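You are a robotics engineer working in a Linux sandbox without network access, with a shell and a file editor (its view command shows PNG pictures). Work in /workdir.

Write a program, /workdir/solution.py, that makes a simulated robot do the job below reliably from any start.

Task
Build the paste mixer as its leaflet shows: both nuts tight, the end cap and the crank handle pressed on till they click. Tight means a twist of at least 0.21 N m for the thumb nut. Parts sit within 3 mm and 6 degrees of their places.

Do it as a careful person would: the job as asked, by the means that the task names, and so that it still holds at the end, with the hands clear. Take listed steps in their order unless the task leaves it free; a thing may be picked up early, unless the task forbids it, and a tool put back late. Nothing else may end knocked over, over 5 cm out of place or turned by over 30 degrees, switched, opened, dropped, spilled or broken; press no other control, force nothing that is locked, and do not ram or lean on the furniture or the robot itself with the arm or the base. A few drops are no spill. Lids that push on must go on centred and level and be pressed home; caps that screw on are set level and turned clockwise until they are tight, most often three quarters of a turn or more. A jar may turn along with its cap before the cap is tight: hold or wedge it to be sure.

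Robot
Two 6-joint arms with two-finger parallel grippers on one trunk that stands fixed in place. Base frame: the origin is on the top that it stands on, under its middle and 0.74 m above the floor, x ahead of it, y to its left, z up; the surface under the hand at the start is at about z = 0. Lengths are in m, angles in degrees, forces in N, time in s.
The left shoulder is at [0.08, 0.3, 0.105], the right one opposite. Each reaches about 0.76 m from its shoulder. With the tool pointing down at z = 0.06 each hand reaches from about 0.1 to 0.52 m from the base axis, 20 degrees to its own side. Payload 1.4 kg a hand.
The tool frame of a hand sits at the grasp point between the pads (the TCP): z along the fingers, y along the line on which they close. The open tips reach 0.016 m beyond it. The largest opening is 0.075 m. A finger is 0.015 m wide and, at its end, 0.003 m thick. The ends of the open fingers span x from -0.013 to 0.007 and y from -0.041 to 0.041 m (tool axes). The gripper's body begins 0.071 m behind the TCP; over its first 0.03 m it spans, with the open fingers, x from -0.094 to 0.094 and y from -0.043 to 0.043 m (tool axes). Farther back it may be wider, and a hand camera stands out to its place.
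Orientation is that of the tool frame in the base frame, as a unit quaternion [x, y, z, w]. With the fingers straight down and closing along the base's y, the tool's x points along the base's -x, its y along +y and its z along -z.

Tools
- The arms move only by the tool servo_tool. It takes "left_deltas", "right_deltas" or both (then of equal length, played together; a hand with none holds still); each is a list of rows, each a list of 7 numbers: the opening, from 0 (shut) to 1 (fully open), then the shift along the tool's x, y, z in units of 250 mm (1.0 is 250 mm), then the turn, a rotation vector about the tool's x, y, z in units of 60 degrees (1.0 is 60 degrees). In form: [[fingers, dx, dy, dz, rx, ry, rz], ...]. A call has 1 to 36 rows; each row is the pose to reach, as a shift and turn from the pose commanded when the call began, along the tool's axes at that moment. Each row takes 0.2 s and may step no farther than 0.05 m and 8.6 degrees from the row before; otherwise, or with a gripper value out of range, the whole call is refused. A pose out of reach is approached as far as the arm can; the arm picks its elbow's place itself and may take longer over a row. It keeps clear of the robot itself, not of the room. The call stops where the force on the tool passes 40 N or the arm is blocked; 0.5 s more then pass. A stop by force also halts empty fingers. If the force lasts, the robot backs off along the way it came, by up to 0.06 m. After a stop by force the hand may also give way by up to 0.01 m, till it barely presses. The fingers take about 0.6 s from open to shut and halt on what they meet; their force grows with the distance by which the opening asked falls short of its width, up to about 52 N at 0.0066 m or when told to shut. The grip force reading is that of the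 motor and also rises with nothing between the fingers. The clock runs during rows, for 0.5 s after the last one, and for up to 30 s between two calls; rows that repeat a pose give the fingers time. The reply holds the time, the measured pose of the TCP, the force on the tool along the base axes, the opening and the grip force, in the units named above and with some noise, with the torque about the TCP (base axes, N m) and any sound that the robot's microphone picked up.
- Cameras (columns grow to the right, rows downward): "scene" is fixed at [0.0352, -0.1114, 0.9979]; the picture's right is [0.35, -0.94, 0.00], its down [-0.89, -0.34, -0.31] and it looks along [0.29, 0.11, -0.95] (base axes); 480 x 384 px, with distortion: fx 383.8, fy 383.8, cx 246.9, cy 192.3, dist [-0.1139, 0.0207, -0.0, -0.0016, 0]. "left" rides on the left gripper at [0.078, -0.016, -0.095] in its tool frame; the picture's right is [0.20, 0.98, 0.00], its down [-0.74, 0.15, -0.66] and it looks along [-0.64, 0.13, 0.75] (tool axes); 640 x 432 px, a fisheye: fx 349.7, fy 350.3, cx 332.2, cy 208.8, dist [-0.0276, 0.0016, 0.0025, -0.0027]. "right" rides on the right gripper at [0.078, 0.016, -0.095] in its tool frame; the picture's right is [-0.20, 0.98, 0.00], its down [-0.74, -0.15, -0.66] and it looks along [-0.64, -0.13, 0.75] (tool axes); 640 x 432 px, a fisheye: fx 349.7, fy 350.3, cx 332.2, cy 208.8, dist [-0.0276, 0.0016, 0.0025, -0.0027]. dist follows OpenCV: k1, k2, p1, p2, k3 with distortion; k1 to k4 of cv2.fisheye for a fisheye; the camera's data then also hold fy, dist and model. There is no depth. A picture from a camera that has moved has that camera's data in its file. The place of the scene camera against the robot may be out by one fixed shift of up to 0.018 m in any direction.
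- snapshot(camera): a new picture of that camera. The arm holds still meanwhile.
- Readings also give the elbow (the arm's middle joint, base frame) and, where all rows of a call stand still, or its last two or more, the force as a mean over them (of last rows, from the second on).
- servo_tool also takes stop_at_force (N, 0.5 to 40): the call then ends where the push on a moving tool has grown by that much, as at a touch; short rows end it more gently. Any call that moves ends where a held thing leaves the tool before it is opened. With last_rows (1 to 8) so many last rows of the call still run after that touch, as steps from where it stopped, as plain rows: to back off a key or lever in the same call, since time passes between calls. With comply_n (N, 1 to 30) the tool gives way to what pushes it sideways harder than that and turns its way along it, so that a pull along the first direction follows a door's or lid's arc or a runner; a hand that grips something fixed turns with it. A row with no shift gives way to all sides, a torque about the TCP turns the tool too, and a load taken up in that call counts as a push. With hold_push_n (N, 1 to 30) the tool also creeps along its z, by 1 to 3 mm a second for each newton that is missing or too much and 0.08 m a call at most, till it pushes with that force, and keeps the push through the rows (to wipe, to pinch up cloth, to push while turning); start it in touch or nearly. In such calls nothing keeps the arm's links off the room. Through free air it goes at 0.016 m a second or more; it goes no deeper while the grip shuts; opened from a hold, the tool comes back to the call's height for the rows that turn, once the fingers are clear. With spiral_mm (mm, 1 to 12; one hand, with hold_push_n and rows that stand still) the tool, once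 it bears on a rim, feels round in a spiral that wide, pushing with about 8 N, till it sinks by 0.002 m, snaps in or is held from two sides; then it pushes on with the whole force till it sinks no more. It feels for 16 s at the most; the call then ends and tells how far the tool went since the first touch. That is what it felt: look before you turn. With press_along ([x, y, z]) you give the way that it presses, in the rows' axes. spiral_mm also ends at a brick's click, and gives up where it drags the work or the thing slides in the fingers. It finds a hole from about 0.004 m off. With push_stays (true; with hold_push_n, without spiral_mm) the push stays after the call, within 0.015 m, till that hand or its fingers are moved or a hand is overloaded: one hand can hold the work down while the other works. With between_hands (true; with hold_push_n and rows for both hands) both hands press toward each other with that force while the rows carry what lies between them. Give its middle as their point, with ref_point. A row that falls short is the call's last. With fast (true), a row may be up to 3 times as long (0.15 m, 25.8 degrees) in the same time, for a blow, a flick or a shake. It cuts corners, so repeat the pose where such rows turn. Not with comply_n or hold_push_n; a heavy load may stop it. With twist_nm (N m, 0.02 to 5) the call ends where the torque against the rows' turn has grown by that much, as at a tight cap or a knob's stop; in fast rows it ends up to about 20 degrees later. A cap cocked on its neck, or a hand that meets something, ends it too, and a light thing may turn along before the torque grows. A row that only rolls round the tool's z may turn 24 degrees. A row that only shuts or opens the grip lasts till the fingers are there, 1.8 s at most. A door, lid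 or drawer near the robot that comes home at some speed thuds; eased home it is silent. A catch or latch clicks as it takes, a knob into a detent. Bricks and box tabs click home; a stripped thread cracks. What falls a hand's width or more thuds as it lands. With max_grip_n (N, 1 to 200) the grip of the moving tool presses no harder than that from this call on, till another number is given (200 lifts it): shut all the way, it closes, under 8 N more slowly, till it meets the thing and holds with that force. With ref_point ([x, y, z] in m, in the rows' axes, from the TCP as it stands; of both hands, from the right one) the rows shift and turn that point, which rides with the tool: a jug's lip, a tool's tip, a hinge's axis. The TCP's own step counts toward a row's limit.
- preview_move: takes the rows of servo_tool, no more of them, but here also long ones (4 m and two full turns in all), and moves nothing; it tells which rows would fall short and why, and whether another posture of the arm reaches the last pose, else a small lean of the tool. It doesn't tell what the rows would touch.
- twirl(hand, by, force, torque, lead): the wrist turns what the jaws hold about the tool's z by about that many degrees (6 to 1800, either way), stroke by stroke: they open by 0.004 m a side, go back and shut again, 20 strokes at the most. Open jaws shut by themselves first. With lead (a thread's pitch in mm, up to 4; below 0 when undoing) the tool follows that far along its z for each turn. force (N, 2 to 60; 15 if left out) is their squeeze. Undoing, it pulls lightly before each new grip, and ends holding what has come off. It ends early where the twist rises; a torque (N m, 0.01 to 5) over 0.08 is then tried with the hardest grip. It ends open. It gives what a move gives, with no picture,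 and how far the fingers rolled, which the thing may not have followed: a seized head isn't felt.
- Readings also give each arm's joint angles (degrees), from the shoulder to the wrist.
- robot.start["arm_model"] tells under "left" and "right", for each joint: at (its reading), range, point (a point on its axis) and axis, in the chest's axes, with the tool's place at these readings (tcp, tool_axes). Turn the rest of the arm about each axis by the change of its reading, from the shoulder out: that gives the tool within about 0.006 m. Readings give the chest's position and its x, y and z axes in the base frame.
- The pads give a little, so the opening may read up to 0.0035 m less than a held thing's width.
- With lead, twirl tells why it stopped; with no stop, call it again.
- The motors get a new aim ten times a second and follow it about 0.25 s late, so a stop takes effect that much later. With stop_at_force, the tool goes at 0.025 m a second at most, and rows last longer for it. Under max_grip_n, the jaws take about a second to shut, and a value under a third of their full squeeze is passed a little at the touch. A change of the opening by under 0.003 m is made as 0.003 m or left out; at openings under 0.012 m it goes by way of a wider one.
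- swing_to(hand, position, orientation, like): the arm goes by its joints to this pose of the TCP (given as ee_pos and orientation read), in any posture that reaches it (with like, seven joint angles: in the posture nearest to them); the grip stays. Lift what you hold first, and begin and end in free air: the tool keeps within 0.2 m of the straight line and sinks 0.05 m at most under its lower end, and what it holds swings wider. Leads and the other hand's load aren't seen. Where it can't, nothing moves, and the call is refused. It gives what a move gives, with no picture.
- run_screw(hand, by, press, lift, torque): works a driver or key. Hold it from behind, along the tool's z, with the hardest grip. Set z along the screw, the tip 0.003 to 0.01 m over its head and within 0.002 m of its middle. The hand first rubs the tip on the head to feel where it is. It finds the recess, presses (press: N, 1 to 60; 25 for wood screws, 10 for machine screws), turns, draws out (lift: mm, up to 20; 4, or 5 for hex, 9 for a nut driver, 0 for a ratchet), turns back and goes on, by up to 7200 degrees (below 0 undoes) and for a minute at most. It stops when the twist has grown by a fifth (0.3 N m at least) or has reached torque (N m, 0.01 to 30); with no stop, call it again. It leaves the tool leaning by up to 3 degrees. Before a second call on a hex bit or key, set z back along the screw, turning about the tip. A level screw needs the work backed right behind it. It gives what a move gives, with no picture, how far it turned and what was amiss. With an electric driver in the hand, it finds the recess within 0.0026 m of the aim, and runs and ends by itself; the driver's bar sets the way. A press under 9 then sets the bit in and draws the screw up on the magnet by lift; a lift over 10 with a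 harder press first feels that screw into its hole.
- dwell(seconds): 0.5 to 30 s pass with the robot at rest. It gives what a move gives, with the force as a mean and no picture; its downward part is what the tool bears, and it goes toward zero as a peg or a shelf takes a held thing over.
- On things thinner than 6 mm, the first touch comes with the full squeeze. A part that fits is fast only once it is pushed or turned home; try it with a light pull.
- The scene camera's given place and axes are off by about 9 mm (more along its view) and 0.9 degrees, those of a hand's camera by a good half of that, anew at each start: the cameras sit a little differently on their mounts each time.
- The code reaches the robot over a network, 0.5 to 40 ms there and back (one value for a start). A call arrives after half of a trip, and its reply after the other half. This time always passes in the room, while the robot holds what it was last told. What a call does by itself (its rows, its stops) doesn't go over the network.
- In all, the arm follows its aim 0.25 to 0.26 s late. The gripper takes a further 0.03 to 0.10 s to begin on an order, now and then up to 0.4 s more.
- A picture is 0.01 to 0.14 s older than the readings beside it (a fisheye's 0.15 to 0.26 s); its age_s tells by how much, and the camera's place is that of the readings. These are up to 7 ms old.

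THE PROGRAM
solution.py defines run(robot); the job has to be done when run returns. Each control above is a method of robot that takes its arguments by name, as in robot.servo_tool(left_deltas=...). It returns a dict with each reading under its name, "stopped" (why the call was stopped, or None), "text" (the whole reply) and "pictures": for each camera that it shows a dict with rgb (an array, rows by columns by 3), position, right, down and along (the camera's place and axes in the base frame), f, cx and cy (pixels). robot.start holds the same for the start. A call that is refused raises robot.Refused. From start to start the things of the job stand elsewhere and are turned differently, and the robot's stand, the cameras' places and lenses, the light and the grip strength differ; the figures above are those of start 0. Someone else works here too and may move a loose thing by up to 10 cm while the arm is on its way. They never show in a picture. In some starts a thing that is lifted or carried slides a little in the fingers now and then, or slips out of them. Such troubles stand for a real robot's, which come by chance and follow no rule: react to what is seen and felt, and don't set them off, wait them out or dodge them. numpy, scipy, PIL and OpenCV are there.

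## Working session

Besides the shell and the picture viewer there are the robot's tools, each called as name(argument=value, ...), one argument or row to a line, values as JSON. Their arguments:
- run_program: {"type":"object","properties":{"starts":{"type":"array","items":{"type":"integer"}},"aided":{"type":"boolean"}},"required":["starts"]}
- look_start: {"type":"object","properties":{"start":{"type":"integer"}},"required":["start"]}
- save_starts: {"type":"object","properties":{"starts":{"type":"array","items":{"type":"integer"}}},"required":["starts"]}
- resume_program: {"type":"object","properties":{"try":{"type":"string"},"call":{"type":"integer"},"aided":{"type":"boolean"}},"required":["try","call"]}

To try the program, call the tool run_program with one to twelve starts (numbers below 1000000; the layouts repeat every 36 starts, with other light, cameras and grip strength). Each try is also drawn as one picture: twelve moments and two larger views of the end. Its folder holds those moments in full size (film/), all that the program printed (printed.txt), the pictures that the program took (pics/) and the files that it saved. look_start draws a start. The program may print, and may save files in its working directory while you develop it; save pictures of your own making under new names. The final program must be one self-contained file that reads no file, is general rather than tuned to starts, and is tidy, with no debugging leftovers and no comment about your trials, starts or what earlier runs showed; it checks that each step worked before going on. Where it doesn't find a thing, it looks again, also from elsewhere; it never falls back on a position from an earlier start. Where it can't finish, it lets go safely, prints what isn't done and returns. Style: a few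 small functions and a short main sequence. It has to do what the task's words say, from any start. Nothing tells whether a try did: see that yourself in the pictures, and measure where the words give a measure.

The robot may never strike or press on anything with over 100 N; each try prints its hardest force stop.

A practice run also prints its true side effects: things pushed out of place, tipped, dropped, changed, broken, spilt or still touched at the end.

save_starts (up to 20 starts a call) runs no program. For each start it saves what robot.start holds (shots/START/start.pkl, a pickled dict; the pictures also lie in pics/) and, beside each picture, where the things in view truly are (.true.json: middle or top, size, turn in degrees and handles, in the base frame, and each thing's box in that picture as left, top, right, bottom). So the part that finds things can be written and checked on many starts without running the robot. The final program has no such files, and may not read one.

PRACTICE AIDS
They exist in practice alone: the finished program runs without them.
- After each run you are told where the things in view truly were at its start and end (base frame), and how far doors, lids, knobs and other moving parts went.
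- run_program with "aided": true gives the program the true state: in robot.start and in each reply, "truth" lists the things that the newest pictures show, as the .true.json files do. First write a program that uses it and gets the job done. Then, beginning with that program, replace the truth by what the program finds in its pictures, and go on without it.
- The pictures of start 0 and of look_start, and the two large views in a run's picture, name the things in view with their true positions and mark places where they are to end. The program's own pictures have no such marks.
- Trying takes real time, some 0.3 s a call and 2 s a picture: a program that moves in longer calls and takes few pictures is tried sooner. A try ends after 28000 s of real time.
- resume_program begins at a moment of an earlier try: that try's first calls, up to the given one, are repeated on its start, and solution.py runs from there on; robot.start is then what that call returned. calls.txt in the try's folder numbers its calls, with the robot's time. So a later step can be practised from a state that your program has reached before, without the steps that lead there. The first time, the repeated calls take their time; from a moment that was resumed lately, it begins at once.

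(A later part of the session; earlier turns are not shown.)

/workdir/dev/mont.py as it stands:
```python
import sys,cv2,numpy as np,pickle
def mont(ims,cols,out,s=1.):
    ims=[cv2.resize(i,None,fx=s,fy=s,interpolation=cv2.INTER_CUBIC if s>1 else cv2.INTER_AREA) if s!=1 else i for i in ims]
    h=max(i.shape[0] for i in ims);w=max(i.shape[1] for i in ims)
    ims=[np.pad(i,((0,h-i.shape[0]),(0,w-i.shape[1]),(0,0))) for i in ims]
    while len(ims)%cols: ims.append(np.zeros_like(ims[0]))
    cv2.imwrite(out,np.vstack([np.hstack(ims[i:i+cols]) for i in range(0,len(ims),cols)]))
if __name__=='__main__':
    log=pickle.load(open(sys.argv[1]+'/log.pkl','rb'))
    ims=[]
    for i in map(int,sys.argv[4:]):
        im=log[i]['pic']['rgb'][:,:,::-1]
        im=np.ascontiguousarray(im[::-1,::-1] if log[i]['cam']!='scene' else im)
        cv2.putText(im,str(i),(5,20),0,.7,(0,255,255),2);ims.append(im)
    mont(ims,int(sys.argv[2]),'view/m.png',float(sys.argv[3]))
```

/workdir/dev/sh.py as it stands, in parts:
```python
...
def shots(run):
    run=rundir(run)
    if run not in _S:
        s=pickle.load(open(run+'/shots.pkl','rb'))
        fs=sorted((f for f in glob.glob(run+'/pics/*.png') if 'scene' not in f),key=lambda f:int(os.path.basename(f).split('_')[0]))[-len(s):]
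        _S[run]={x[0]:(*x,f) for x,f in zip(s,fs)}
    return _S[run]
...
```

```bash
cd /workdir && cat src/80_skills.py src/90_main.py dev/hooks.py dev/build.py dev/sh.py dev/ed.py
```

```text
# ---------------------------------------------------------------- handling

TIGHT = 0.33


class Seat:
    """Where a part belongs on another one (mm), how far it slides down to there, and how many turns of it fit."""

    def __init__(self, parent, x, z, depth, ways=24, phase=0):
        self.parent, self.depth, self.ways = parent, depth * MM, ways
        self.local = pose([x * MM, 0, z * MM], turn(2, phase * DEG))

    @property
    def pose(self):
        return self.parent.pose @ self.local

    def turns(self):
        return self.pose @ spin(np.arange(self.ways) * 2 * np.pi / self.ways)

    def choose(self, T):
        self.local = inv(self.parent.pose) @ T

    def offset(self, part):
        return (inv(self.pose) @ part.pose)[:3, 3]

    def hand(self, part, height, aside=(0, 0), twist=0.0):
        """The hand's pose that holds the part so high above the seat."""
        return self.pose @ pose([*aside, height], turn(2, twist)) @ inv(part.local)


def sight_square(view, gear):
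    """Tells by the square of a gear which of its teeth is which."""
    def score(T):
        gear.local = inv(gear.parent.pose) @ T
        outline = Outline(view, gear, [SQUARES[gear.name]])
        if not outline.length:
            return 0.0
        at, apart = outline.placed(np.zeros(6))[0], 2 * outline.across
        return likeness(sample(view.tone, [at - apart]) - sample(view.tone, [at + apart]), outline.steps).mean()
    before, options = gear.local, lookalikes(gear, gear.pose)
    scores = [score(T) for T in options]
    gear.local = before
    note("  square", ["%.2f" % s for s in scores], err(gear))  #DEV
    gear.recast(options[np.argmax(scores)])


def pick(arm, part, held):
    """Grips the part after looking at it from close by, and lifts it."""
    arm.other.park()
    arm.opening = GRIPS[part.name][0] * MM + 11 * MM
    arm.travel(arm.reading_for(rise(40 * MM) @ part.pose @ held))
    for height, doubt in ((35 * MM, 3), (12 * MM, 1)):
        arm.glide(rise(height) @ part.pose @ held)
        arm.expect_free()
        part.loosen(spread([doubt, doubt, 0], [0, 0, doubt * (part.name not in ROUND)]), pose(part.centre))
        if look(arm, part)[0] < 0.4:
            arm.glide(rise(40 * MM) @ part.pose @ held)
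            find(part)
            raise Setback("the %s was not where it had been seen" % part.name)
    arm.settle(rise(2 * MM) @ part.pose @ held, 1.0 * MM)
    arm.glide(part.pose @ held)
    look(arm, part)
    if part.name in TEETH:
        grip = part.pose @ held
        sight_square(arm.view, part)
        held = inv(part.pose) @ grip
    part.attach(arm.hand)
    arm.load, part.fitted = part, False
    arm.glide(opening=0, max_grip_n=200)
    note("gripped", part.name, "width %.1f" % (arm.width / MM), "off", show(inv(part.local @ held))[:3], err(part))  #DEV
    part.loosen(spread([1, 3, 1], [2, 2, 2]), arm.pads)
    part.tie(arm.hand, arm.hand.pose @ inv(held), spread([99, 0.5, 99], [3, 99, 9]), arm.pads)
    arm.glide(rise(40 * MM) @ arm.hand.pose)
    check_load(arm)


def check_load(arm):
    """Looks whether the part is still in the fingers, and how."""
    part = arm.load
    if arm.width < 0.25 * GRIPS[part.name][0] * MM:
        raise Setback("the %s is not in the fingers" % part.name)
    before = part.local  #DEV
    look(arm)
    part.loosen(spread(0.2, 0.4), arm.pads)
    share = track(arm.view, part, spread([3, 0.3, 3], [1, 8, 1]), arm.pads)
    note("  held %.2f" % share, show(pose(-PAD) @ part.local @ inv(before) @ pose(PAD)), "w %.1f" % (arm.width / MM), err(part))  #DEV


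def line_up(arm, part, seat):
    """Brings the held part just above the mouth of its seat."""
    seat.choose(min(seat.turns(), key=lambda T: norm(arm.reading_for(T @ inv(part.local)) - seat.planned)))
    arm.travel(arm.reading_for(seat.hand(part, seat.depth + 10 * MM)))
    for height, within in ((6 * MM, 1.2 * MM), (3 * MM, 0.6 * MM)):
        arm.glide(seat.hand(part, seat.depth + height))
        check_load(arm)
        arm.settle(seat.hand(part, seat.depth + height), within)


def sink(arm, part, seat, aside=(0, 0), twist=0.0):
    """Lowers the held part till it bears on something, and returns its height above the seat."""
    while True:
        goal = max(seat.offset(part)[2] - 8 * MM, -6 * MM)
        arm.glide(seat.hand(part, goal, aside, twist), pace=3.5 * MM)
        height = seat.offset(part)[2]
        if height - goal > 5.5 * MM or height < 0:
            note("  sunk", seat.offset(part) / MM, "twist %.0f" % (twist / DEG), arm.reply[arm.side + "_force"], err(part))  #DEV
            return height


def ease_down(arm, part, seat, floor=0.0):
    """Lowers the held part onto its seat; where it catches, it is lifted and tried a little aside or turned."""
    height, tries = sink(arm, part, seat), 0
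    while height > floor + min(2.5 + 0.3 * tries, 4) * MM:
        tries += 1
        if tries > 14:
            raise Setback("the %s does not go down" % part.name)
        aside = np.sqrt(tries) * MM * turn(2, 2.4 * tries)[:2, 0]
        twist = TWIST.get(part.name, 0) * DEG * (tries // 2) * (-1) ** tries
        arm.lead = np.zeros(6)
        arm.settle(seat.hand(part, height + 3 * MM, aside, twist), 0.8 * MM)
        height, before = sink(arm, part, seat, aside, twist), height
        if height < before - 4 * MM:
            seat.choose(seat.pose @ spin(twist))
            tries = 0


def let_go(arm, lift=40 * MM):
    part = arm.load
    arm.lead = np.zeros(6)
    arm.glide(arm.hand.pose)
    part.attach(arm.world)
    arm.load = None
    arm.lift(lift, opening=(GRIPS[part.name][0] + 7) * MM)


def set_down(arm, T):
    """Puts the held part on the table."""
    part = arm.load
    arm.travel(arm.reading_for(rise(30 * MM) @ T @ inv(part.local)))
    check_load(arm)
    arm.glide(rise(6 * MM) @ T @ inv(part.local), rise(2 * MM) @ T @ inv(part.local), rise(-3 * MM) @ T @ inv(part.local))
    let_go(arm)
    lay(part, T, 3, 5)
    look(arm, part)


def fetch(part, seat):
    """Gets the part into a hand that can take it to the seat, by way of the table if need be."""
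    for _ in range(4):
        arm, held, goal, stop = plan_carry(part, seat.turns(), seat.depth)
        seat.planned = arm.reading_for(goal @ held)
        pick(arm, part, held)
        if not stop:
            return arm
        set_down(arm, goal)
    raise Setback("the %s cannot be brought to its place" % part.name)


def confirm(arm, part, seat, height=0.0):
    """Looks whether the part sits on its seat, or so high above it at most."""
    part.attach(seat.parent)
    part.loosen(spread(0.5, 0.5))
    look(arm)
    share = track(arm.view, part, spread([1.5, 1.5, 3], [2, 2, 4 * (part.name not in ROUND)]))
    note("FITTED", part.name, "%.2f" % share, show(inv(seat.pose) @ part.pose), err(part))  #DEV
    if not height:
        part.loosen(spread([0, 0, 0.5], [0.5, 0.5, 0]))
        part.tie(seat.parent, seat.pose, spread([0.6, 0.6, 0.2], [0.3, 0.3, 99]))
    part.fitted = True


def fit(part, seat, height=0.0):
    arm = fetch(part, seat)
    line_up(arm, part, seat)
    ease_down(arm, part, seat, height)
    let_go(arm, max(seat.depth, 35 * MM))
    confirm(arm, part, seat, height)


def screw_on(nut, seat):
    """Spins the nut down in a grip that slips once it bears, then tightens it slowly in a firm one."""
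    if not nut.fitted:
        fit(nut, seat, 9 * MM)
    arm, held = plan_stroke(nut, seat)
    arm.other.park()
    arm.opening, drags = 44 * MM, []
    arm.travel(arm.reading_for(seat.pose @ rise(35 * MM) @ held[0]))
    for count in range(170 // (len(held) - 1)):
        stroke = seat.pose @ rise(np.clip(seat.offset(nut)[2], 0, 8 * MM)) @ held
        if count % 4 == 0:
            arm.settle(stroke[0], 1.5 * MM)
            nut.loosen(spread([0.2, 0.2, 2], 0))
            look(arm, nut)
        arm.glide(*stroke[1:], opening=0, max_grip_n=30, fast=True)
        drags.append(arm.reply[arm.side + "_moment"][2])
        if drags[-1] > np.median(drags) + 0.15 and seat.offset(nut)[2] < 4.5 * MM:
            break
        arm.glide(*stroke[-2::-1], opening=44 * MM, fast=True)
    note("  drags", drags, seat.offset(nut) / MM, err(nut))  #DEV
    free, middle = np.percentile(drags, 30), len(stroke) // 2
    for _ in range(12):
        arm.glide(stroke[middle - 1], opening=44 * MM)
        for angle in np.radians(np.arange(4, 41, 4)):
            arm.glide(seat.pose @ spin(-angle) @ inv(seat.pose) @ stroke[middle - 1], opening=0, max_grip_n=200)
            drags.append(arm.reply[arm.side + "_moment"][2])
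            note("  tighten %.2f" % drags[-1], (inverse(arm.aim) - arm.reading)[3:] / DEG, [t["yaw"] for t in D.truth if t["name"] == "thumb nut"])  #DEV
            if np.mean(drags[-2:]) - free > TIGHT:
                arm.glide(arm.hand.pose, rise(35 * MM) @ arm.hand.pose, opening=44 * MM)
                return confirm(arm, nut, seat)
    arm.glide(arm.hand.pose, rise(35 * MM) @ arm.hand.pose, opening=44 * MM)
    raise Setback("the nut does not get tight")


def bear_down(arm, T, forces):
    """Presses straight down from the pose T, harder and harder, till something clicks."""
    clicks = arm.world.clicks
    for force in forces:
        sunk = min((arm.hand.pose - T)[2, 3], 0)
        stopped = arm.glide(rise(sunk) @ T, push=force, pace=4 * MM)
        note("  press", force, (arm.pads - T @ pose(PAD))[:3, 3] / MM, arm.reply[arm.side + "_force"], [(t["centre"][2], t["yaw"]) for t in D.truth if t["name"] in ("crank arm", "crank handle", "end cap")])  #DEV
        if stopped or arm.world.clicks > clicks:
            break
    arm.glide(rise((arm.hand.pose - T)[2, 3]) @ T)


def press_on(part, seat):
    """Starts the part on its pin, then presses it home with the shut fingers."""
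    clicks = part.world.clicks
    if not part.fitted:
        arm = fetch(part, seat)
        line_up(arm, part, seat)
        ease_down(arm, part, seat, seat.depth - 6 * MM)
        bear_down(arm, arm.hand.pose, (4, 8))
        let_go(arm)
        confirm(arm, part, seat, seat.depth)
    if part.world.clicks == clicks:
        arm, T = plan_press(part)
        arm.other.park()
        arm.travel(arm.reading_for(rise(20 * MM) @ T))
        arm.glide(rise(8 * MM) @ T, opening=0)
        arm.settle(rise(4 * MM) @ T, 0.8 * MM)
        arm.glide(T)
        bear_down(arm, T, range(3, 34, 3))
        arm.glide(rise(20 * MM) @ T)
        arm.glide(opening=30 * MM)
    confirm(arm, part, seat)
    if part.world.clicks == clicks:
        raise Setback("the %s has not clicked" % part.name)
# ---------------------------------------------------------------- the job

def steps(world):
    """The leaflet: each part, how it goes on, and where."""
    base, deck, drive, crank = (world.all(name)[0] for name in ("base", "deck", "drive gear", "crank"))
    for x in (-POST, POST):
        yield "long sleeve", fit, Seat(base, x, 16, 115)
    yield "bowl", fit, Seat(base, 0, 16, 10)
    yield "deck", fit, Seat(base, 0, 72, 59, ways=1)
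    yield "bush", fit, Seat(deck, PIN, 6, 20)
    for x, phase in ((-BEARING, 0), (BEARING, 15)):
        yield "beater", fit, Seat(deck, x, -50, 56, ways=12, phase=phase)
    yield "drive gear", fit, Seat(deck, PIN, 14, 12, ways=4)
    for beater in sorted(world.all("beater"), key=lambda body: norm(body.centre - drive.centre)):
        yield "small gear", fit, Seat(beater, 0, 64, 16, ways=4)
    for x in (-POST, POST):
        yield "short sleeve", fit, Seat(base, x, 78, 53)
    yield "cover", fit, Seat(base, 0, 108, 47, ways=1)
    for x in (-POST, POST):
        yield "nut", screw_on, Seat(base, x, 113, 18)
    yield "crank", fit, Seat(drive, 0, 49, 20, ways=4)
    yield "handle", press_on, Seat(crank, THROW, 10, 20)
    yield "cap", press_on, Seat(drive, 0, 59, 10)


def free_hands(world, lift):
    """Puts down what a hand still holds, or notes that it is gone."""
    for arm in world.arms:
        part = arm.load
        if part and arm.width < 0.25 * GRIPS[part.name][0] * MM:
            arm.load = None
            part.attach(world)
            arm.lift(lift)
            find(part)
        elif part:
            arm.lift(lift)
            stops = (resting_places(part, 40)[:, None] @ pose()).reshape(-1, 4, 4)
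            stop = best_carry(arm, part, None, stops, 30 * MM, inv(part.local))[2]
            if stop is None:
                raise Setback("there is nowhere to put the " + part.name)
            set_down(arm, stop)


def install(world, name, skill, seat):
    """Does one step of the leaflet, afresh after each setback."""
    part = None
    for _ in range(5):
        try:
            free_hands(world, seat.depth + 10 * MM)
            if not (part and part.fitted):
                loose = [body for body in world.all(name) if not body.fitted]
                part = min(loose, key=lambda body: (not body.known, norm(body.centre - seat.pose[:3, 3])))
            if not part.known:
                find(part)
            skill(part, seat)
            return True
        except Setback as trouble:
            print("%s: %s" % (name, trouble))
            note("SETBACK", trouble)  #DEV
    return False


def run(robot):
    world = World()
    for side in ("left", "right"):
        Arm(world, robot, side)
    for name, solids in SHAPES.items():
        for _ in range(1 + (name in PAIRS)):
            Body(world, name, solids)
    first = resume(world)  #DEV
    if first < 0: survey(world)
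    world.all("base")[0].fitted = True
    for k, (name, skill, seat) in enumerate(steps(world)):
        if k < first: continue  #DEV
        checkpoint(world, k, name)  #DEV
        if not install(world, name, skill, seat):
            print("Not done: the %s and all that follows it." % name)
            break
    for arm in world.arms:
        arm.park()


# ---- dev hooks
import pickle, time, base64, zlib, io, traceback
np.set_printoptions(precision=1, suppress=True, linewidth=200, legacy='1.25')
class D: f=None; calls=0; t=0; shots=[]; world=None; truth={}; t0=time.time(); robot=None
def show(T): return to_twist(T)*np.r_[[1e3]*3,[1/DEG]*3]
def note(*a):
    if D.f is None: D.f=open('out.txt','w')
    print('[%d]'%D.calls,' '.join(' '.join(str(x) for x in a).split()),file=D.f,flush=True)
class Spy:
    def __init__(s,r): s.r=r; s.start=r.start; s.Refused=r.Refused
    def __getattr__(s,name):
        def call(**kw):
            o=getattr(s.r,name)(**kw); D.calls+=1; D.t=o.get('t',D.t)
            ex=[(k,v) for k,v in o.items() if 'reach' in k or 'sound' in k or 'heard' in k or 'micro' in k]
            if 'click' in o.get('text','') or 'thud' in o.get('text','') or 'crack' in o.get('text',''): ex=ex or o['text'][-200:]
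            if o.get('stopped') or ex: note('  !!',name,str(o.get('stopped'))[:110],ex or '')
            if time.time()-D.t0>LIMIT: note('LIMIT'); raise KeyboardInterrupt
            if o.get('truth'): D.truth=o['truth']
            return o
        return call
class Pk(pickle.Pickler):
    def persistent_id(s,o):
        if isinstance(o,Spy): return 'robot'
        if isinstance(o,type) and globals().get(o.__name__) is o and o.__name__!='Rotation': return 'class '+o.__name__
        if isinstance(o,View): return 'none'
        if isinstance(o,list):
            for k,v in SHAPES.items():
                if o is v: return 'shape '+k
class Upk(pickle.Unpickler):
    def persistent_load(s,p):
        return D.robot if p=='robot' else None if p=='none' else SHAPES[p[6:]] if p[:5]=='shape' else globals()[p[6:]]
_sinit=Solid.__init__
Solid.__getstate__=lambda s:s.args
_SC={}
def _sset(s,st):
    key=pickle.dumps(st)
    if key not in _SC: _sinit(s,*st[0],**st[1]); _SC[key]=vars(s)
    vars(s).update(_SC[key])
Solid.__setstate__=_sset
def dumps(w): b=io.BytesIO(); Pk(b).dump(w); return zlib.compress(b.getvalue(),1)
def loads(b): return Upk(io.BytesIO(zlib.decompress(b))).load()
def checkpoint(world,k,name):
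    note('=== STEP',k,name,'t %.0f real %.0f cpu %.0f'%(D.t,time.time()-D.t0,time.process_time()))
    open('cp%02d.bin'%k,'wb').write(dumps(world))
    if k>=STOP: raise KeyboardInterrupt
def resume(world):
    if not RESUME: return -1
    w=loads(base64.b64decode(RESUME[1])); vars(world).update(vars(w)); world.world=world
    for f in world.frames:
        f.world=world
        if f.parent is w: f.parent=world
    for a in world.arms:
        a.adrift=getattr(a,'adrift',False)
        if a.side+'_ee_pos' in D.robot.start: a.read(D.robot.start)
    D.calls=RESUME[2]
    return RESUME[0]
_vi=View.__init__
def _vinit(s,arm,picture):
    _vi(s,arm,picture); s.call=D.calls
    if D.robot: D.shots.append((D.calls,arm.side,{k:v for k,v in picture.items() if k!='rgb'},dumps(arm.world)))
View.__init__=_vinit
_run=run
def run(robot):
    D.robot=Spy(robot); D.t0=time.time()
    try: _run(D.robot)
    except KeyboardInterrupt: pass
    except Exception: note(traceback.format_exc()); raise
    finally:
        note('END t %.0f real %.0f cpu %.0f'%(D.t,time.time()-D.t0,time.process_time())); pickle.dump(D.shots,open('shots.pkl','wb')); pickle.dump(D.plays,open('plays.pkl','wb'))
NAMES={'mixer base':'base','mixer bowl':'bowl','gear deck':'deck','gear cover':'cover','crank arm':'crank','thumb nut':'nut','crank handle':'handle','end cap':'cap'}
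def err(part):
    """belief minus truth, in the mixer base's axes"""
    if not D.truth: return ''
    base=part.world.all('base')[0]
    for t in D.truth:
        if t['name']=='mixer base': D.base=pose([*t['centre'][:2],0],turn(2,t['yaw']*DEG))
    c=[t for t in D.truth if NAMES.get(t['name'],t['name'])==part.name]
    if not c or not hasattr(D,'base'): return '| -'
    me=moved(inv(base.pose),part.centre)[0];d=lambda t:me-moved(inv(D.base),np.array(t['centre']))[0]
    t=min(c,key=lambda t:norm(d(t)));R=(inv(base.pose)@part.pose)[:3,:3]
    s='| err %s tilt %.0f/%d'%(d(t)/MM,np.arccos(min(R[2,2],1))/DEG,t['tilt'])
    if part.name not in ROUND or part.name=='beater': s+=' dyaw %.0f'%(wrapped(heading(R[:,0])-t['yaw']*DEG+heading(D.base[:3,0]),np.pi/2)/DEG)
    return s
D.plays=[]
_play=Arm.play
def _p(s,path,**o):
    r=_play(s,path,**o);D.plays.append((D.calls,s.side,inverse(s.aim),s.reading,np.r_[s.reply[s.side+'_force'],s.reply[s.side+'_moment']],r,s.reply['text']));return r
Arm.play=_p
"""build.py [stop=N] [from=runs/X:step] [extra=file]"""
import sys,glob,base64,re
o=dict(a.split('=') for a in sys.argv[1:])
s='\n\n'.join(open(f).read() for f in sorted(glob.glob('/workdir/src/*.py')))
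if 'extra' in o:s+='\n'+open(o['extra']).read()
res=None
if 'from' in o:
    run,k=o['from'].split(':');call=int(re.search(r'\[(\d+)\] === STEP %s '%k,open(run+'/out.txt').read())[1])
    res=(int(k),base64.b64encode(open(run+'/cp%02d.bin'%int(k),'rb').read()).decode(),call);print('resume',run,'call',call)
open('/workdir/solution.py','w').write(s+open('/workdir/dev/hooks.py').read()+'STOP=%s\nLIMIT=%s\nRESUME=%r\n'%(o.get('stop',99),o.get('limit',2700),res))
"""sh.py RUN cols size  call[:name[:name..]] ...   (name '-' = whole picture; suffix ! = no fit)"""
import sys,pickle,glob,time,os;sys.path.insert(0,'/workdir/dev')
os.environ['OMP_NUM_THREADS']='1'
from mont import mont
for f in sorted(glob.glob('/workdir/src/*.py'))+['/workdir/dev/hooks.py']:exec(compile(open(f).read(),f,'exec'))
np.set_printoptions(precision=2,suppress=True,linewidth=200,legacy='1.25')
note=print
def rundir(r): return r if r!='.' and os.path.isdir(r) else sorted(glob.glob('/workdir/runs/%s*'%r))[-1] if r!='.' else sorted(glob.glob('/workdir/runs/*'))[-1]
_S={}
def shots(run):
    run=rundir(run)
    if run not in _S:
        s=pickle.load(open(run+'/shots.pkl','rb'))
        fs=sorted((f for f in glob.glob(run+'/pics/*.png') if 'scene' not in f),key=lambda f:int(os.path.basename(f).split('_')[0]))[-len(s):]
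        _S[run]={x[0]:(*x,f) for x,f in zip(s,fs)}
    return _S[run]
def state(run,call,world=None):
    c,side,meta,blob,f=shots(run)[call];assert side in f,(side,f)
    w=loads(blob);arm=next(a for a in w.arms if a.side==side)
    if world is not None:
        b=next(a for a in world.arms if a.side==side);b.reading,b.width=arm.reading,arm.width;b.assume(b.reading,b.width);w,arm=world,b
    return w,View(arm,dict(meta,rgb=cv2.imread(f)[:,:,::-1]))
def draw(view,body,size=300,fit=True,extra=None):
    o=Outline(view,body)
    if o.length<25:return np.zeros((size,size,3),np.uint8)
    sh=o.fit((body.doubt(view.arm.camera)+(0 if extra is None else np.diag(extra**2)))*(1 if fit else 1e-6))
    px,_=o.placed(o.twist);c=(px.min(0)+px.max(0))/2;h=int(np.ptp(px,axis=0).max()*.6)+12;s=size/2/h
    im=cv2.getRectSubPix(np.uint8(255*np.clip(o.view.rgb/200,0,1)**.7),(2*h,2*h),tuple(map(float,c)))[:,:,::-1];im=cv2.resize(im,(size,size),interpolation=cv2.INTER_CUBIC)
    for u,g in zip(px,o.good):cv2.circle(im,tuple((((u-c)*s+size/2-.5)*16).astype(int)),14,(0,255,0) if g else (255,0,255),-1,cv2.LINE_AA,4)
    im=np.ascontiguousarray(im[::-1,::-1]);cv2.putText(im,'%s %.2f'%(body.name,sh),(3,14),0,.5,(0,255,255),1);return im
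def nearest(w,v,name):
    return min((b for b in w.bodies if b.name.startswith(name.replace('_',' '))),key=lambda b:norm(b.centre-v.arm.hand.pose[:3,3])+(not b.known))
def whole(v,size):
    im=np.uint8(255*np.clip(v.rgb/200,0,1)**.7)[::-1,::-1,::-1];return np.ascontiguousarray(cv2.resize(im,(size*640//432,size),interpolation=cv2.INTER_AREA if size<432 else cv2.INTER_CUBIC))
if __name__=='__main__':
    ims=[];size=int(sys.argv[3])
    for a in sys.argv[4:]:
        c,*names=a.split(':');w,v=state(sys.argv[1],int(c))
        for n in names or ['-']:
            im=whole(v,size) if n=='-' else draw(v,nearest(w,v,n.strip('!')),size,n[-1]!='!')
            cv2.putText(im,c,(3,size-6),0,.5,(0,255,255),1);ims.append(im)
    mont(ims,int(sys.argv[2]),'/workdir/view/m.png')
def sub(f,a,b,n=1):
    import glob
    p=glob.glob('/workdir/src/%s*'%f)[0] if '/' not in f else f;s=open(p).read()
    assert s.count(a)>=1,(f,a[:60]);assert n!=1 or s.count(a)==1,(f,'many',a[:60])
    open(p,'w').write(s.replace(a,b))
```

```bash
cd /workdir && tail -62 runs/019_start8/out.txt | cut -c1-220; python3 - <<'E'
import pickle,re
p=pickle.load(open('runs/019_start8/plays.pkl','rb'))
print(p[-1][-1])
import collections
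c=collections.Counter(re.sub(r'-?\d+\.?\d*','#',x[-1]) for x in p)
for k,v in c.items(): print(v,k[:100],'...',k[-200:].replace('\n','|'))
E
ls runs/019_start8; ls view
```

```text
[1020] press 27 [ -5.4 -16.2 -105.3] [3.0, -4.6, 22.3] [(0.149, 38.0)]
[1021] press 30 [ -5.5 -16.7 -109.5] [3.3, -4.0, 25.3] [(0.149, 38.0)]
[1022] press 33 [ -6.4 -17.1 -110.4] [0.3, -7.6, 28.7] [(0.149, 38.0)]
[1026] FITTED handle 0.00 [ 1.3 0.1 -1.9 1.7 0.4 -0.6] | -
[1026] SETBACK the handle has not clicked
[1026] press right cost 1.7 tilt 25 [-0. 5.9 4.1 7. 0.4 -0. ]
[1036] press 3 [-2.7 -2.1 -5.7] [1.2, 0.4, 0.4] [(0.147, 39.0)]
[1037] press 6 [ -6.7 -4.1 -22.8] [-4.9, -5.4, -4.4] [(0.147, 39.0)]
[1038] press 9 [-10.9 -8.7 -48. ] [1.9, 0.7, 0.8] [(0.147, 39.0)]
[1039] press 12 [-13.7 -10.9 -76.9] [-1.8, -1.6, -0.8] [(0.147, 40.0)]
[1040] press 15 [ -5.8 -9.7 -97.5] [3.2, 1.7, 6.3] [(0.147, 41.0)]
[1041] press 18 [ -5. -8.2 -98.8] [3.8, -0.1, 16.8] [(0.147, 41.0)]
[1042] press 21 [ -4.7 -8. -99.1] [0.5, -2.2, 17.9] [(0.147, 41.0)]
[1043] press 24 [ -4.9 -8.3 -99.6] [0.5, -3.9, 19.2] [(0.147, 40.0)]
[1044] press 27 [ -6.2 -9.2 -101.6] [2.2, -2.0, 22.1] [(0.147, 40.0)]
[1045] press 30 [ -7.3 -9.9 -103.8] [1.5, -2.7, 23.3] [(0.147, 40.0)]
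[1046] press 33 [ -7.5 -10.4 -106.7] [1.9, -2.4, 25.2] [(0.147, 40.0)]
[1050] FITTED handle 0.00 [ 0.2 0. -0.1 0.1 0. -0.6] | -
[1050] SETBACK the handle has not clicked
[1050] press right cost 1.7 tilt 25 [-0. 5.9 4.1 7. 0.4 -0. ]
[1060] press 3 [ -3.4 -2.3 -13.8] [4.3, 3.4, 3.0] [(0.147, 40.0)]
[1061] press 6 [ -7.5 -5.1 -32.5] [-1.4, -0.4, -1.3] [(0.147, 40.0)]
[1062] press 9 [-11.6 -9. -59.4] [3.2, 2.8, 2.5] [(0.147, 40.0)]
[1063] press 12 [-11.2 -10.3 -86.6] [1.5, 0.4, 1.5] [(0.147, 41.0)]
[1064] press 15 [ -5. -9.8 -98.2] [1.6, -0.7, 10.1] [(0.147, 42.0)]
[1065] press 18 [ -4.6 -8.3 -98.9] [1.2, -2.8, 15.1] [(0.147, 41.0)]
[1066] press 21 [ -4.5 -8.3 -99.4] [-1.1, -4.3, 17.6] [(0.147, 41.0)]
[1067] press 24 [ -5.3 -8.5 -100.3] [2.5, -1.7, 22.2] [(0.147, 41.0)]
[1068] press 27 [ -6.3 -9.5 -102. ] [1.5, -3.2, 23.1] [(0.147, 41.0)]
[1069] press 30 [ -6.6 -10.3 -105.1] [2.3, -1.4, 24.8] [(0.147, 41.0)]
[1070] press 33 [ -6.9 -10.6 -107. ] [4.3, -0.5, 28.9] [(0.147, 41.0)]
[1074] FITTED handle 0.00 [ 0.1 0. -0. 0. 0. -0.6] | -
[1074] SETBACK the handle has not clicked
[1074] press right cost 1.7 tilt 25 [-0. 5.9 4.1 7. 0.4 -0. ]
[1082] press 3 [-2.5 -2.9 -6.3] [0.5, 1.1, 0.4] [(0.147, 41.0)]
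[1083] press 6 [ -6.6 -4.6 -21.8] [2.1, 0.9, 2.6] [(0.147, 41.0)]
[1084] press 9 [-10.6 -8.3 -47.2] [-6.8, -4.4, -4.2] [(0.147, 41.0)]
[1085] press 12 [-13.5 -11.4 -78.4] [3.4, 1.9, 1.8] [(0.147, 41.0)]
[1086] press 15 [ -5.4 -10.6 -98.1] [2.9, 1.0, 8.2] [(0.147, 42.0)]
[1087] press 18 [ -4.4 -8.6 -98.7] [5.6, 0.4, 16.2] [(0.147, 42.0)]
[1088] press 21 [ -4.5 -8.8 -99.1] [-1.9, -4.8, 16.0] [(0.147, 41.0)]
[1089] press 24 [ -4.6 -9.1 -99.5] [1.0, -3.2, 19.4] [(0.147, 41.0)]
[1090] press 27 [ -5.6 -9.2 -100.4] [0.9, -4.6, 21.5] [(0.147, 41.0)]
[1091] press 30 [ -6.6 -10.7 -105.1] [1.9, -3.1, 24.5] [(0.147, 41.0)]
[1092] press 33 [ -6.9 -10.4 -107. ] [2.1, -2.9, 27.6] [(0.147, 41.0)]
[1096] FITTED handle 0.00 [ 0. 0. -0. 0. 0. -0.6] | -
[1096] SETBACK the handle has not clicked
[1096] press right cost 1.7 tilt 25 [-0. 5.9 4.1 7. 0.4 -0. ]
[1107] press 3 [ -4.9 -3. -13.9] [-7.2, -5.1, -4.9] [(0.147, 41.0)]
[1108] press 6 [ -8.5 -6. -34.5] [-0.3, -1.5, 0.2] [(0.147, 41.0)]
[1109] press 9 [-13.3 -9.9 -62.4] [-1.3, -0.8, -0.4] [(0.147, 41.0)]
[1110] press 12 [-10.2 -10.3 -89.2] [3.0, 2.0, 4.1] [(0.147, 41.0)]
[1111] press 15 [ -4.9 -9.1 -98.4] [-1.7, -3.2, 8.4] [(0.147, 42.0)]
[1112] press 18 [ -4.5 -8.8 -99.3] [2.2, -1.4, 18.2] [(0.147, 42.0)]
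[1113] press 21 [ -4.8 -8.9 -99.7] [2.7, -2.1, 19.1] [(0.147, 42.0)]
[1114] press 24 [ -5.5 -9.3 -100.8] [1.9, -2.5, 21.1] [(0.147, 42.0)]
[1115] press 27 [ -6.9 -10.3 -102.5] [0.3, -3.0, 22.0] [(0.147, 42.0)]
[1116] press 30 [ -7.2 -10.7 -106.4] [3.2, -1.8, 25.9] [(0.147, 42.0)]
[1117] press 33 [ -7.4 -10.8 -107.2] [2.9, -3.2, 28.6] [(0.147, 41.0)]
[1121] FITTED handle 0.00 [ 0. 0. -0. 0. 0. -0.6] | -
[1121] SETBACK the handle has not clicked
[1122] END t 1152 real 1188 cpu 7
t: 1152.0
left_ee_pos: [0.1716, 0.3522, 0.2044]
left_orientation: [-0.212, 0.954, 0.046, 0.205]
left_force: [-0.1, 0.1, 0.9]
left_moment: [0.01, -0.04, 0.02]
left_grip_width: 0.0367
left_grip_force: 0.1
left_joint angles: [-25.0, -39.9, 0.0, 111.6, 84.0, 90.1, 0.0]
left_elbow: [-0.075, 0.2369, 0.3079]
right_ee_pos: [0.1716, -0.3537, 0.2038]
right_orientation: [0.215, 0.954, -0.048, 0.204]
right_force: [2.1, 2.6, 4.1]
right_moment: [-0.02, 0.05, -0.06]
right_grip_width: 0.03
right_grip_force: 0.0
right_joint angles: [-25.5, -39.7, 0.0, 111.7, 83.9, 90.1, -0.2]
right_elbow: [-0.0741, -0.2359, 0.3081]
right joints allow a turn about the tool's z of: [70.0, -80.0]
chest position: [0.0, 0.0001, 0.1049]
chest axes: [[1.0, 0.0, 0.0], [0.0, 1.0, 0.0], [0.0, 0.0, 1.0]]
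1 t: #
left_ee_pos: [#, #, #]
left_orientation: [#, #, #, #]
left_force: [#, #, #]
left_moment: [#, #, ... force: #|right_joint angles: [#, #, #, #, #, #, #]|right_elbow: [#, #, #]|left joints allow a turn about the tool's z of: [#, #]|chest position: [#, #, #]|chest axes: [[#, #, #], [#, #, #], [#, #, #]]
273 t: #
left_ee_pos: [#, #, #]
left_orientation: [#, #, #, #]
left_force: [#, #, #]
left_moment: [#, #, ... orce: #|right_joint angles: [#, #, #, #, #, #, #]|right_elbow: [#, #, #]|right joints allow a turn about the tool's z of: [#, #]|chest position: [#, #, #]|chest axes: [[#, #, #], [#, #, #], [#, #, #]]
8 t: #
left_ee_pos: [#, #, #]
left_orientation: [#, #, #, #]
left_force: [#, #, #]
left_mean force: [# ... orce: #|right_joint angles: [#, #, #, #, #, #, #]|right_elbow: [#, #, #]|right joints allow a turn about the tool's z of: [#, #]|chest position: [#, #, #]|chest axes: [[#, #, #], [#, #, #], [#, #, #]]
calls.txt
cp15.bin
cp16.bin
film
film.png
out.txt
pics
plays.pkl
printed.txt
shots.pkl
solution.py
m.png
m0.png
m1.png
s0.png
```

```bash
cd /workdir && grep -n "" runs/019_start8/out.txt | sed -n '28,62p' | cut -c1-200; cat runs/019_start8/printed.txt | head -30; python3 dev/sh.py 019 2 400 998 1004 2>&1 | tail -3; python3 -c "
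import sys;sys.path.insert(0,'dev')
from sh import *
print(list(shots('019')))"
```

```text
28:[961] held 0.87 [ 0. -0. -0. -0. 0. -0.1] w 21.0 | err [1.3 2.1 0.4] tilt 0/0 dyaw 1
29:[967] sunk [ 1. 0.7 -0.1] twist 0 [1.4, 0.8, -0.3] | err [ 0.1 2. -0.5] tilt 0/0 dyaw 1
30:[970] jolt crank 0.40 -> 0.76
31:[970] jolt crank 0.76 -> 0.84
32:[970] FITTED crank 0.84 [ 2.8 0.3 -0.1 0.1 2.3 0.1] | err [0.5 0.3 1.6] tilt 2/5 dyaw 1
33:[970] === STEP 16 handle t 956 real 400 cpu 3
34:[970] plan handle right cost 2.7 2 tilt 60
35:[981] gripped handle width 21.0 off [-1. -0.3 -0.2] | -
36:[983] held 0.95 [ 0.4 -0.2 -0.7 -0.2 1.1 -0.1] w 21.0 | -
37:[986] held 0.83 [ 0.2 -0. -0.2 -0.2 0.7 0.1] w 21.0 | -
38:[991] held 0.85 [ 0.2 0. -0.2 -0.2 0.6 0.1] w 21.0 | -
39:[998] sunk [2.2 0.1 6.5] twist 0 [-0.1, 0.2, 0.5] | -
40:[999] press 4 [-1. -1.7 -1. ] [0.6, 0.4, 3.7] [(0.148, 2.0)]
41:[1000] press 8 [-1.6 -1.8 -3. ] [2.0, 2.2, 7.7] [(0.147, 1.0)]
42:[1004] jolt handle 0.20 -> 0.96
43:[1004] FITTED handle 0.96 [ 1.3 0.1 -1.9 1.7 0.4 -0.6] | -
44:[1004] press right cost 1.7 tilt 25 [-0. 5.9 4.1 7. 0.4 -0. ]
45:[1012] press 3 [-1.6 -1.7 -4.5] [1.0, 1.7, 2.5] [(0.147, 3.0)]
46:[1013] press 6 [ -2.1 -2.1 -10.3] [1.2, 0.7, 4.3] [(0.145, 3.0)]
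47:[1014] press 9 [ 0.2 -3.2 -13. ] [3.3, 3.5, 9.1] [(0.144, 4.0)]
48:[1015] press 12 [ 0.6 -1.8 -15.9] [0.3, 0.3, 7.6] [(0.143, 7.0)]
49:[1016] press 15 [-13.4 -14.7 -49.4] [-1.2, -0.4, 0.5] [(0.148, 20.0)]
50:[1017] press 18 [-15.1 -16.5 -78.2] [2.0, -0.7, 6.4] [(0.145, 27.0)]
51:[1018] press 21 [ -6.8 -15.7 -98.9] [3.3, 0.3, 12.0] [(0.15, 40.0)]
52:[1019] press 24 [ -4. -15.3 -103. ] [3.6, -1.7, 20.5] [(0.149, 38.0)]
53:[1020] press 27 [ -5.4 -16.2 -105.3] [3.0, -4.6, 22.3] [(0.149, 38.0)]
54:[1021] press 30 [ -5.5 -16.7 -109.5] [3.3, -4.0, 25.3] [(0.149, 38.0)]
55:[1022] press 33 [ -6.4 -17.1 -110.4] [0.3, -7.6, 28.7] [(0.149, 38.0)]
56:[1026] FITTED handle 0.00 [ 1.3 0.1 -1.9 1.7 0.4 -0.6] | -
57:[1026] SETBACK the handle has not clicked
58:[1026] press right cost 1.7 tilt 25 [-0. 5.9 4.1 7. 0.4 -0. ]
59:[1036] press 3 [-2.7 -2.1 -5.7] [1.2, 0.4, 0.4] [(0.147, 39.0)]
60:[1037] press 6 [ -6.7 -4.1 -22.8] [-4.9, -5.4, -4.4] [(0.147, 39.0)]
61:[1038] press 9 [-10.9 -8.7 -48. ] [1.9, 0.7, 0.8] [(0.147, 39.0)]
62:[1039] press 12 [-13.7 -10.9 -76.9] [-1.8, -1.6, -0.8] [(0.147, 40.0)]
crank: the crank does not go down
handle: the handle has not clicked
handle: the handle has not clicked
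handle: the handle has not clicked
handle: the handle has not clicked
handle: the handle has not clicked
Not done: the handle and all that follows it.
    c,side,meta,blob,f=shots(run)[call];assert side in f,(side,f)
                       ~~~~~~~~~~^^^^^^
KeyError: 998
[817, 819, 823, 826, 829, 835, 934, 938, 941, 943, 949, 952, 955, 961, 970, 973, 975, 980, 983, 986, 991, 1004, 1026, 1050, 1074, 1096, 1121]
```

View /workdir/runs/019_start8/film.png

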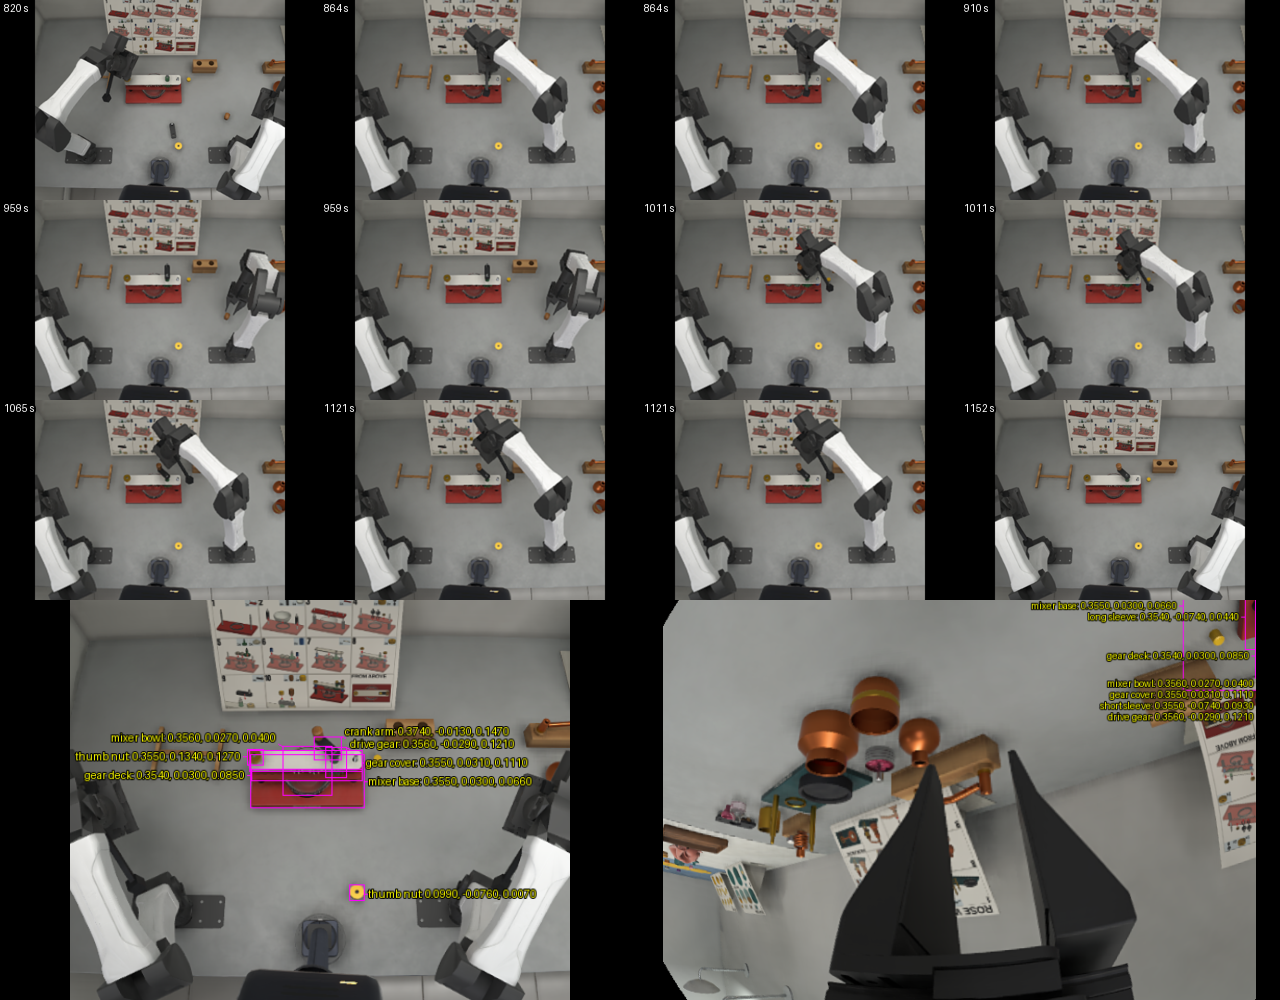

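```bash
cd /workdir && python3 dev/sh.py 019 2 432 970 991 1004 1026 2>&1 | tail -3; ls runs/004_start8 runs/005_start8 runs/003_start0; ls runs/003_start0/pics | head -30
```

```text
runs/003_start0:
calls.txt
film
film.png
log.pkl
pics
printed.txt
solution.py

runs/004_start8:
calls.txt
film
film.png
log.pkl
mov.pkl
pics
printed.txt
solution.py

runs/005_start8:
calls.txt
film
film.png
log.pkl
mov.pkl
out.txt
pics
printed.txt
solution.py
000_left.json
000_left.png
000_right.json
000_right.png
000_scene.json
000_scene.png
002_left.json
002_left.png
004_left.json
004_left.png
006_left.json
006_left.png
009_left.json
009_left.png
011_left.json
011_left.png
013_left.json
013_left.png
015_left.json
015_left.png
018_left.json
018_left.png
020_right.json
020_right.png
022_right.json
022_right.png
025_right.json
025_right.png
026_scene.json
026_scene.png
```

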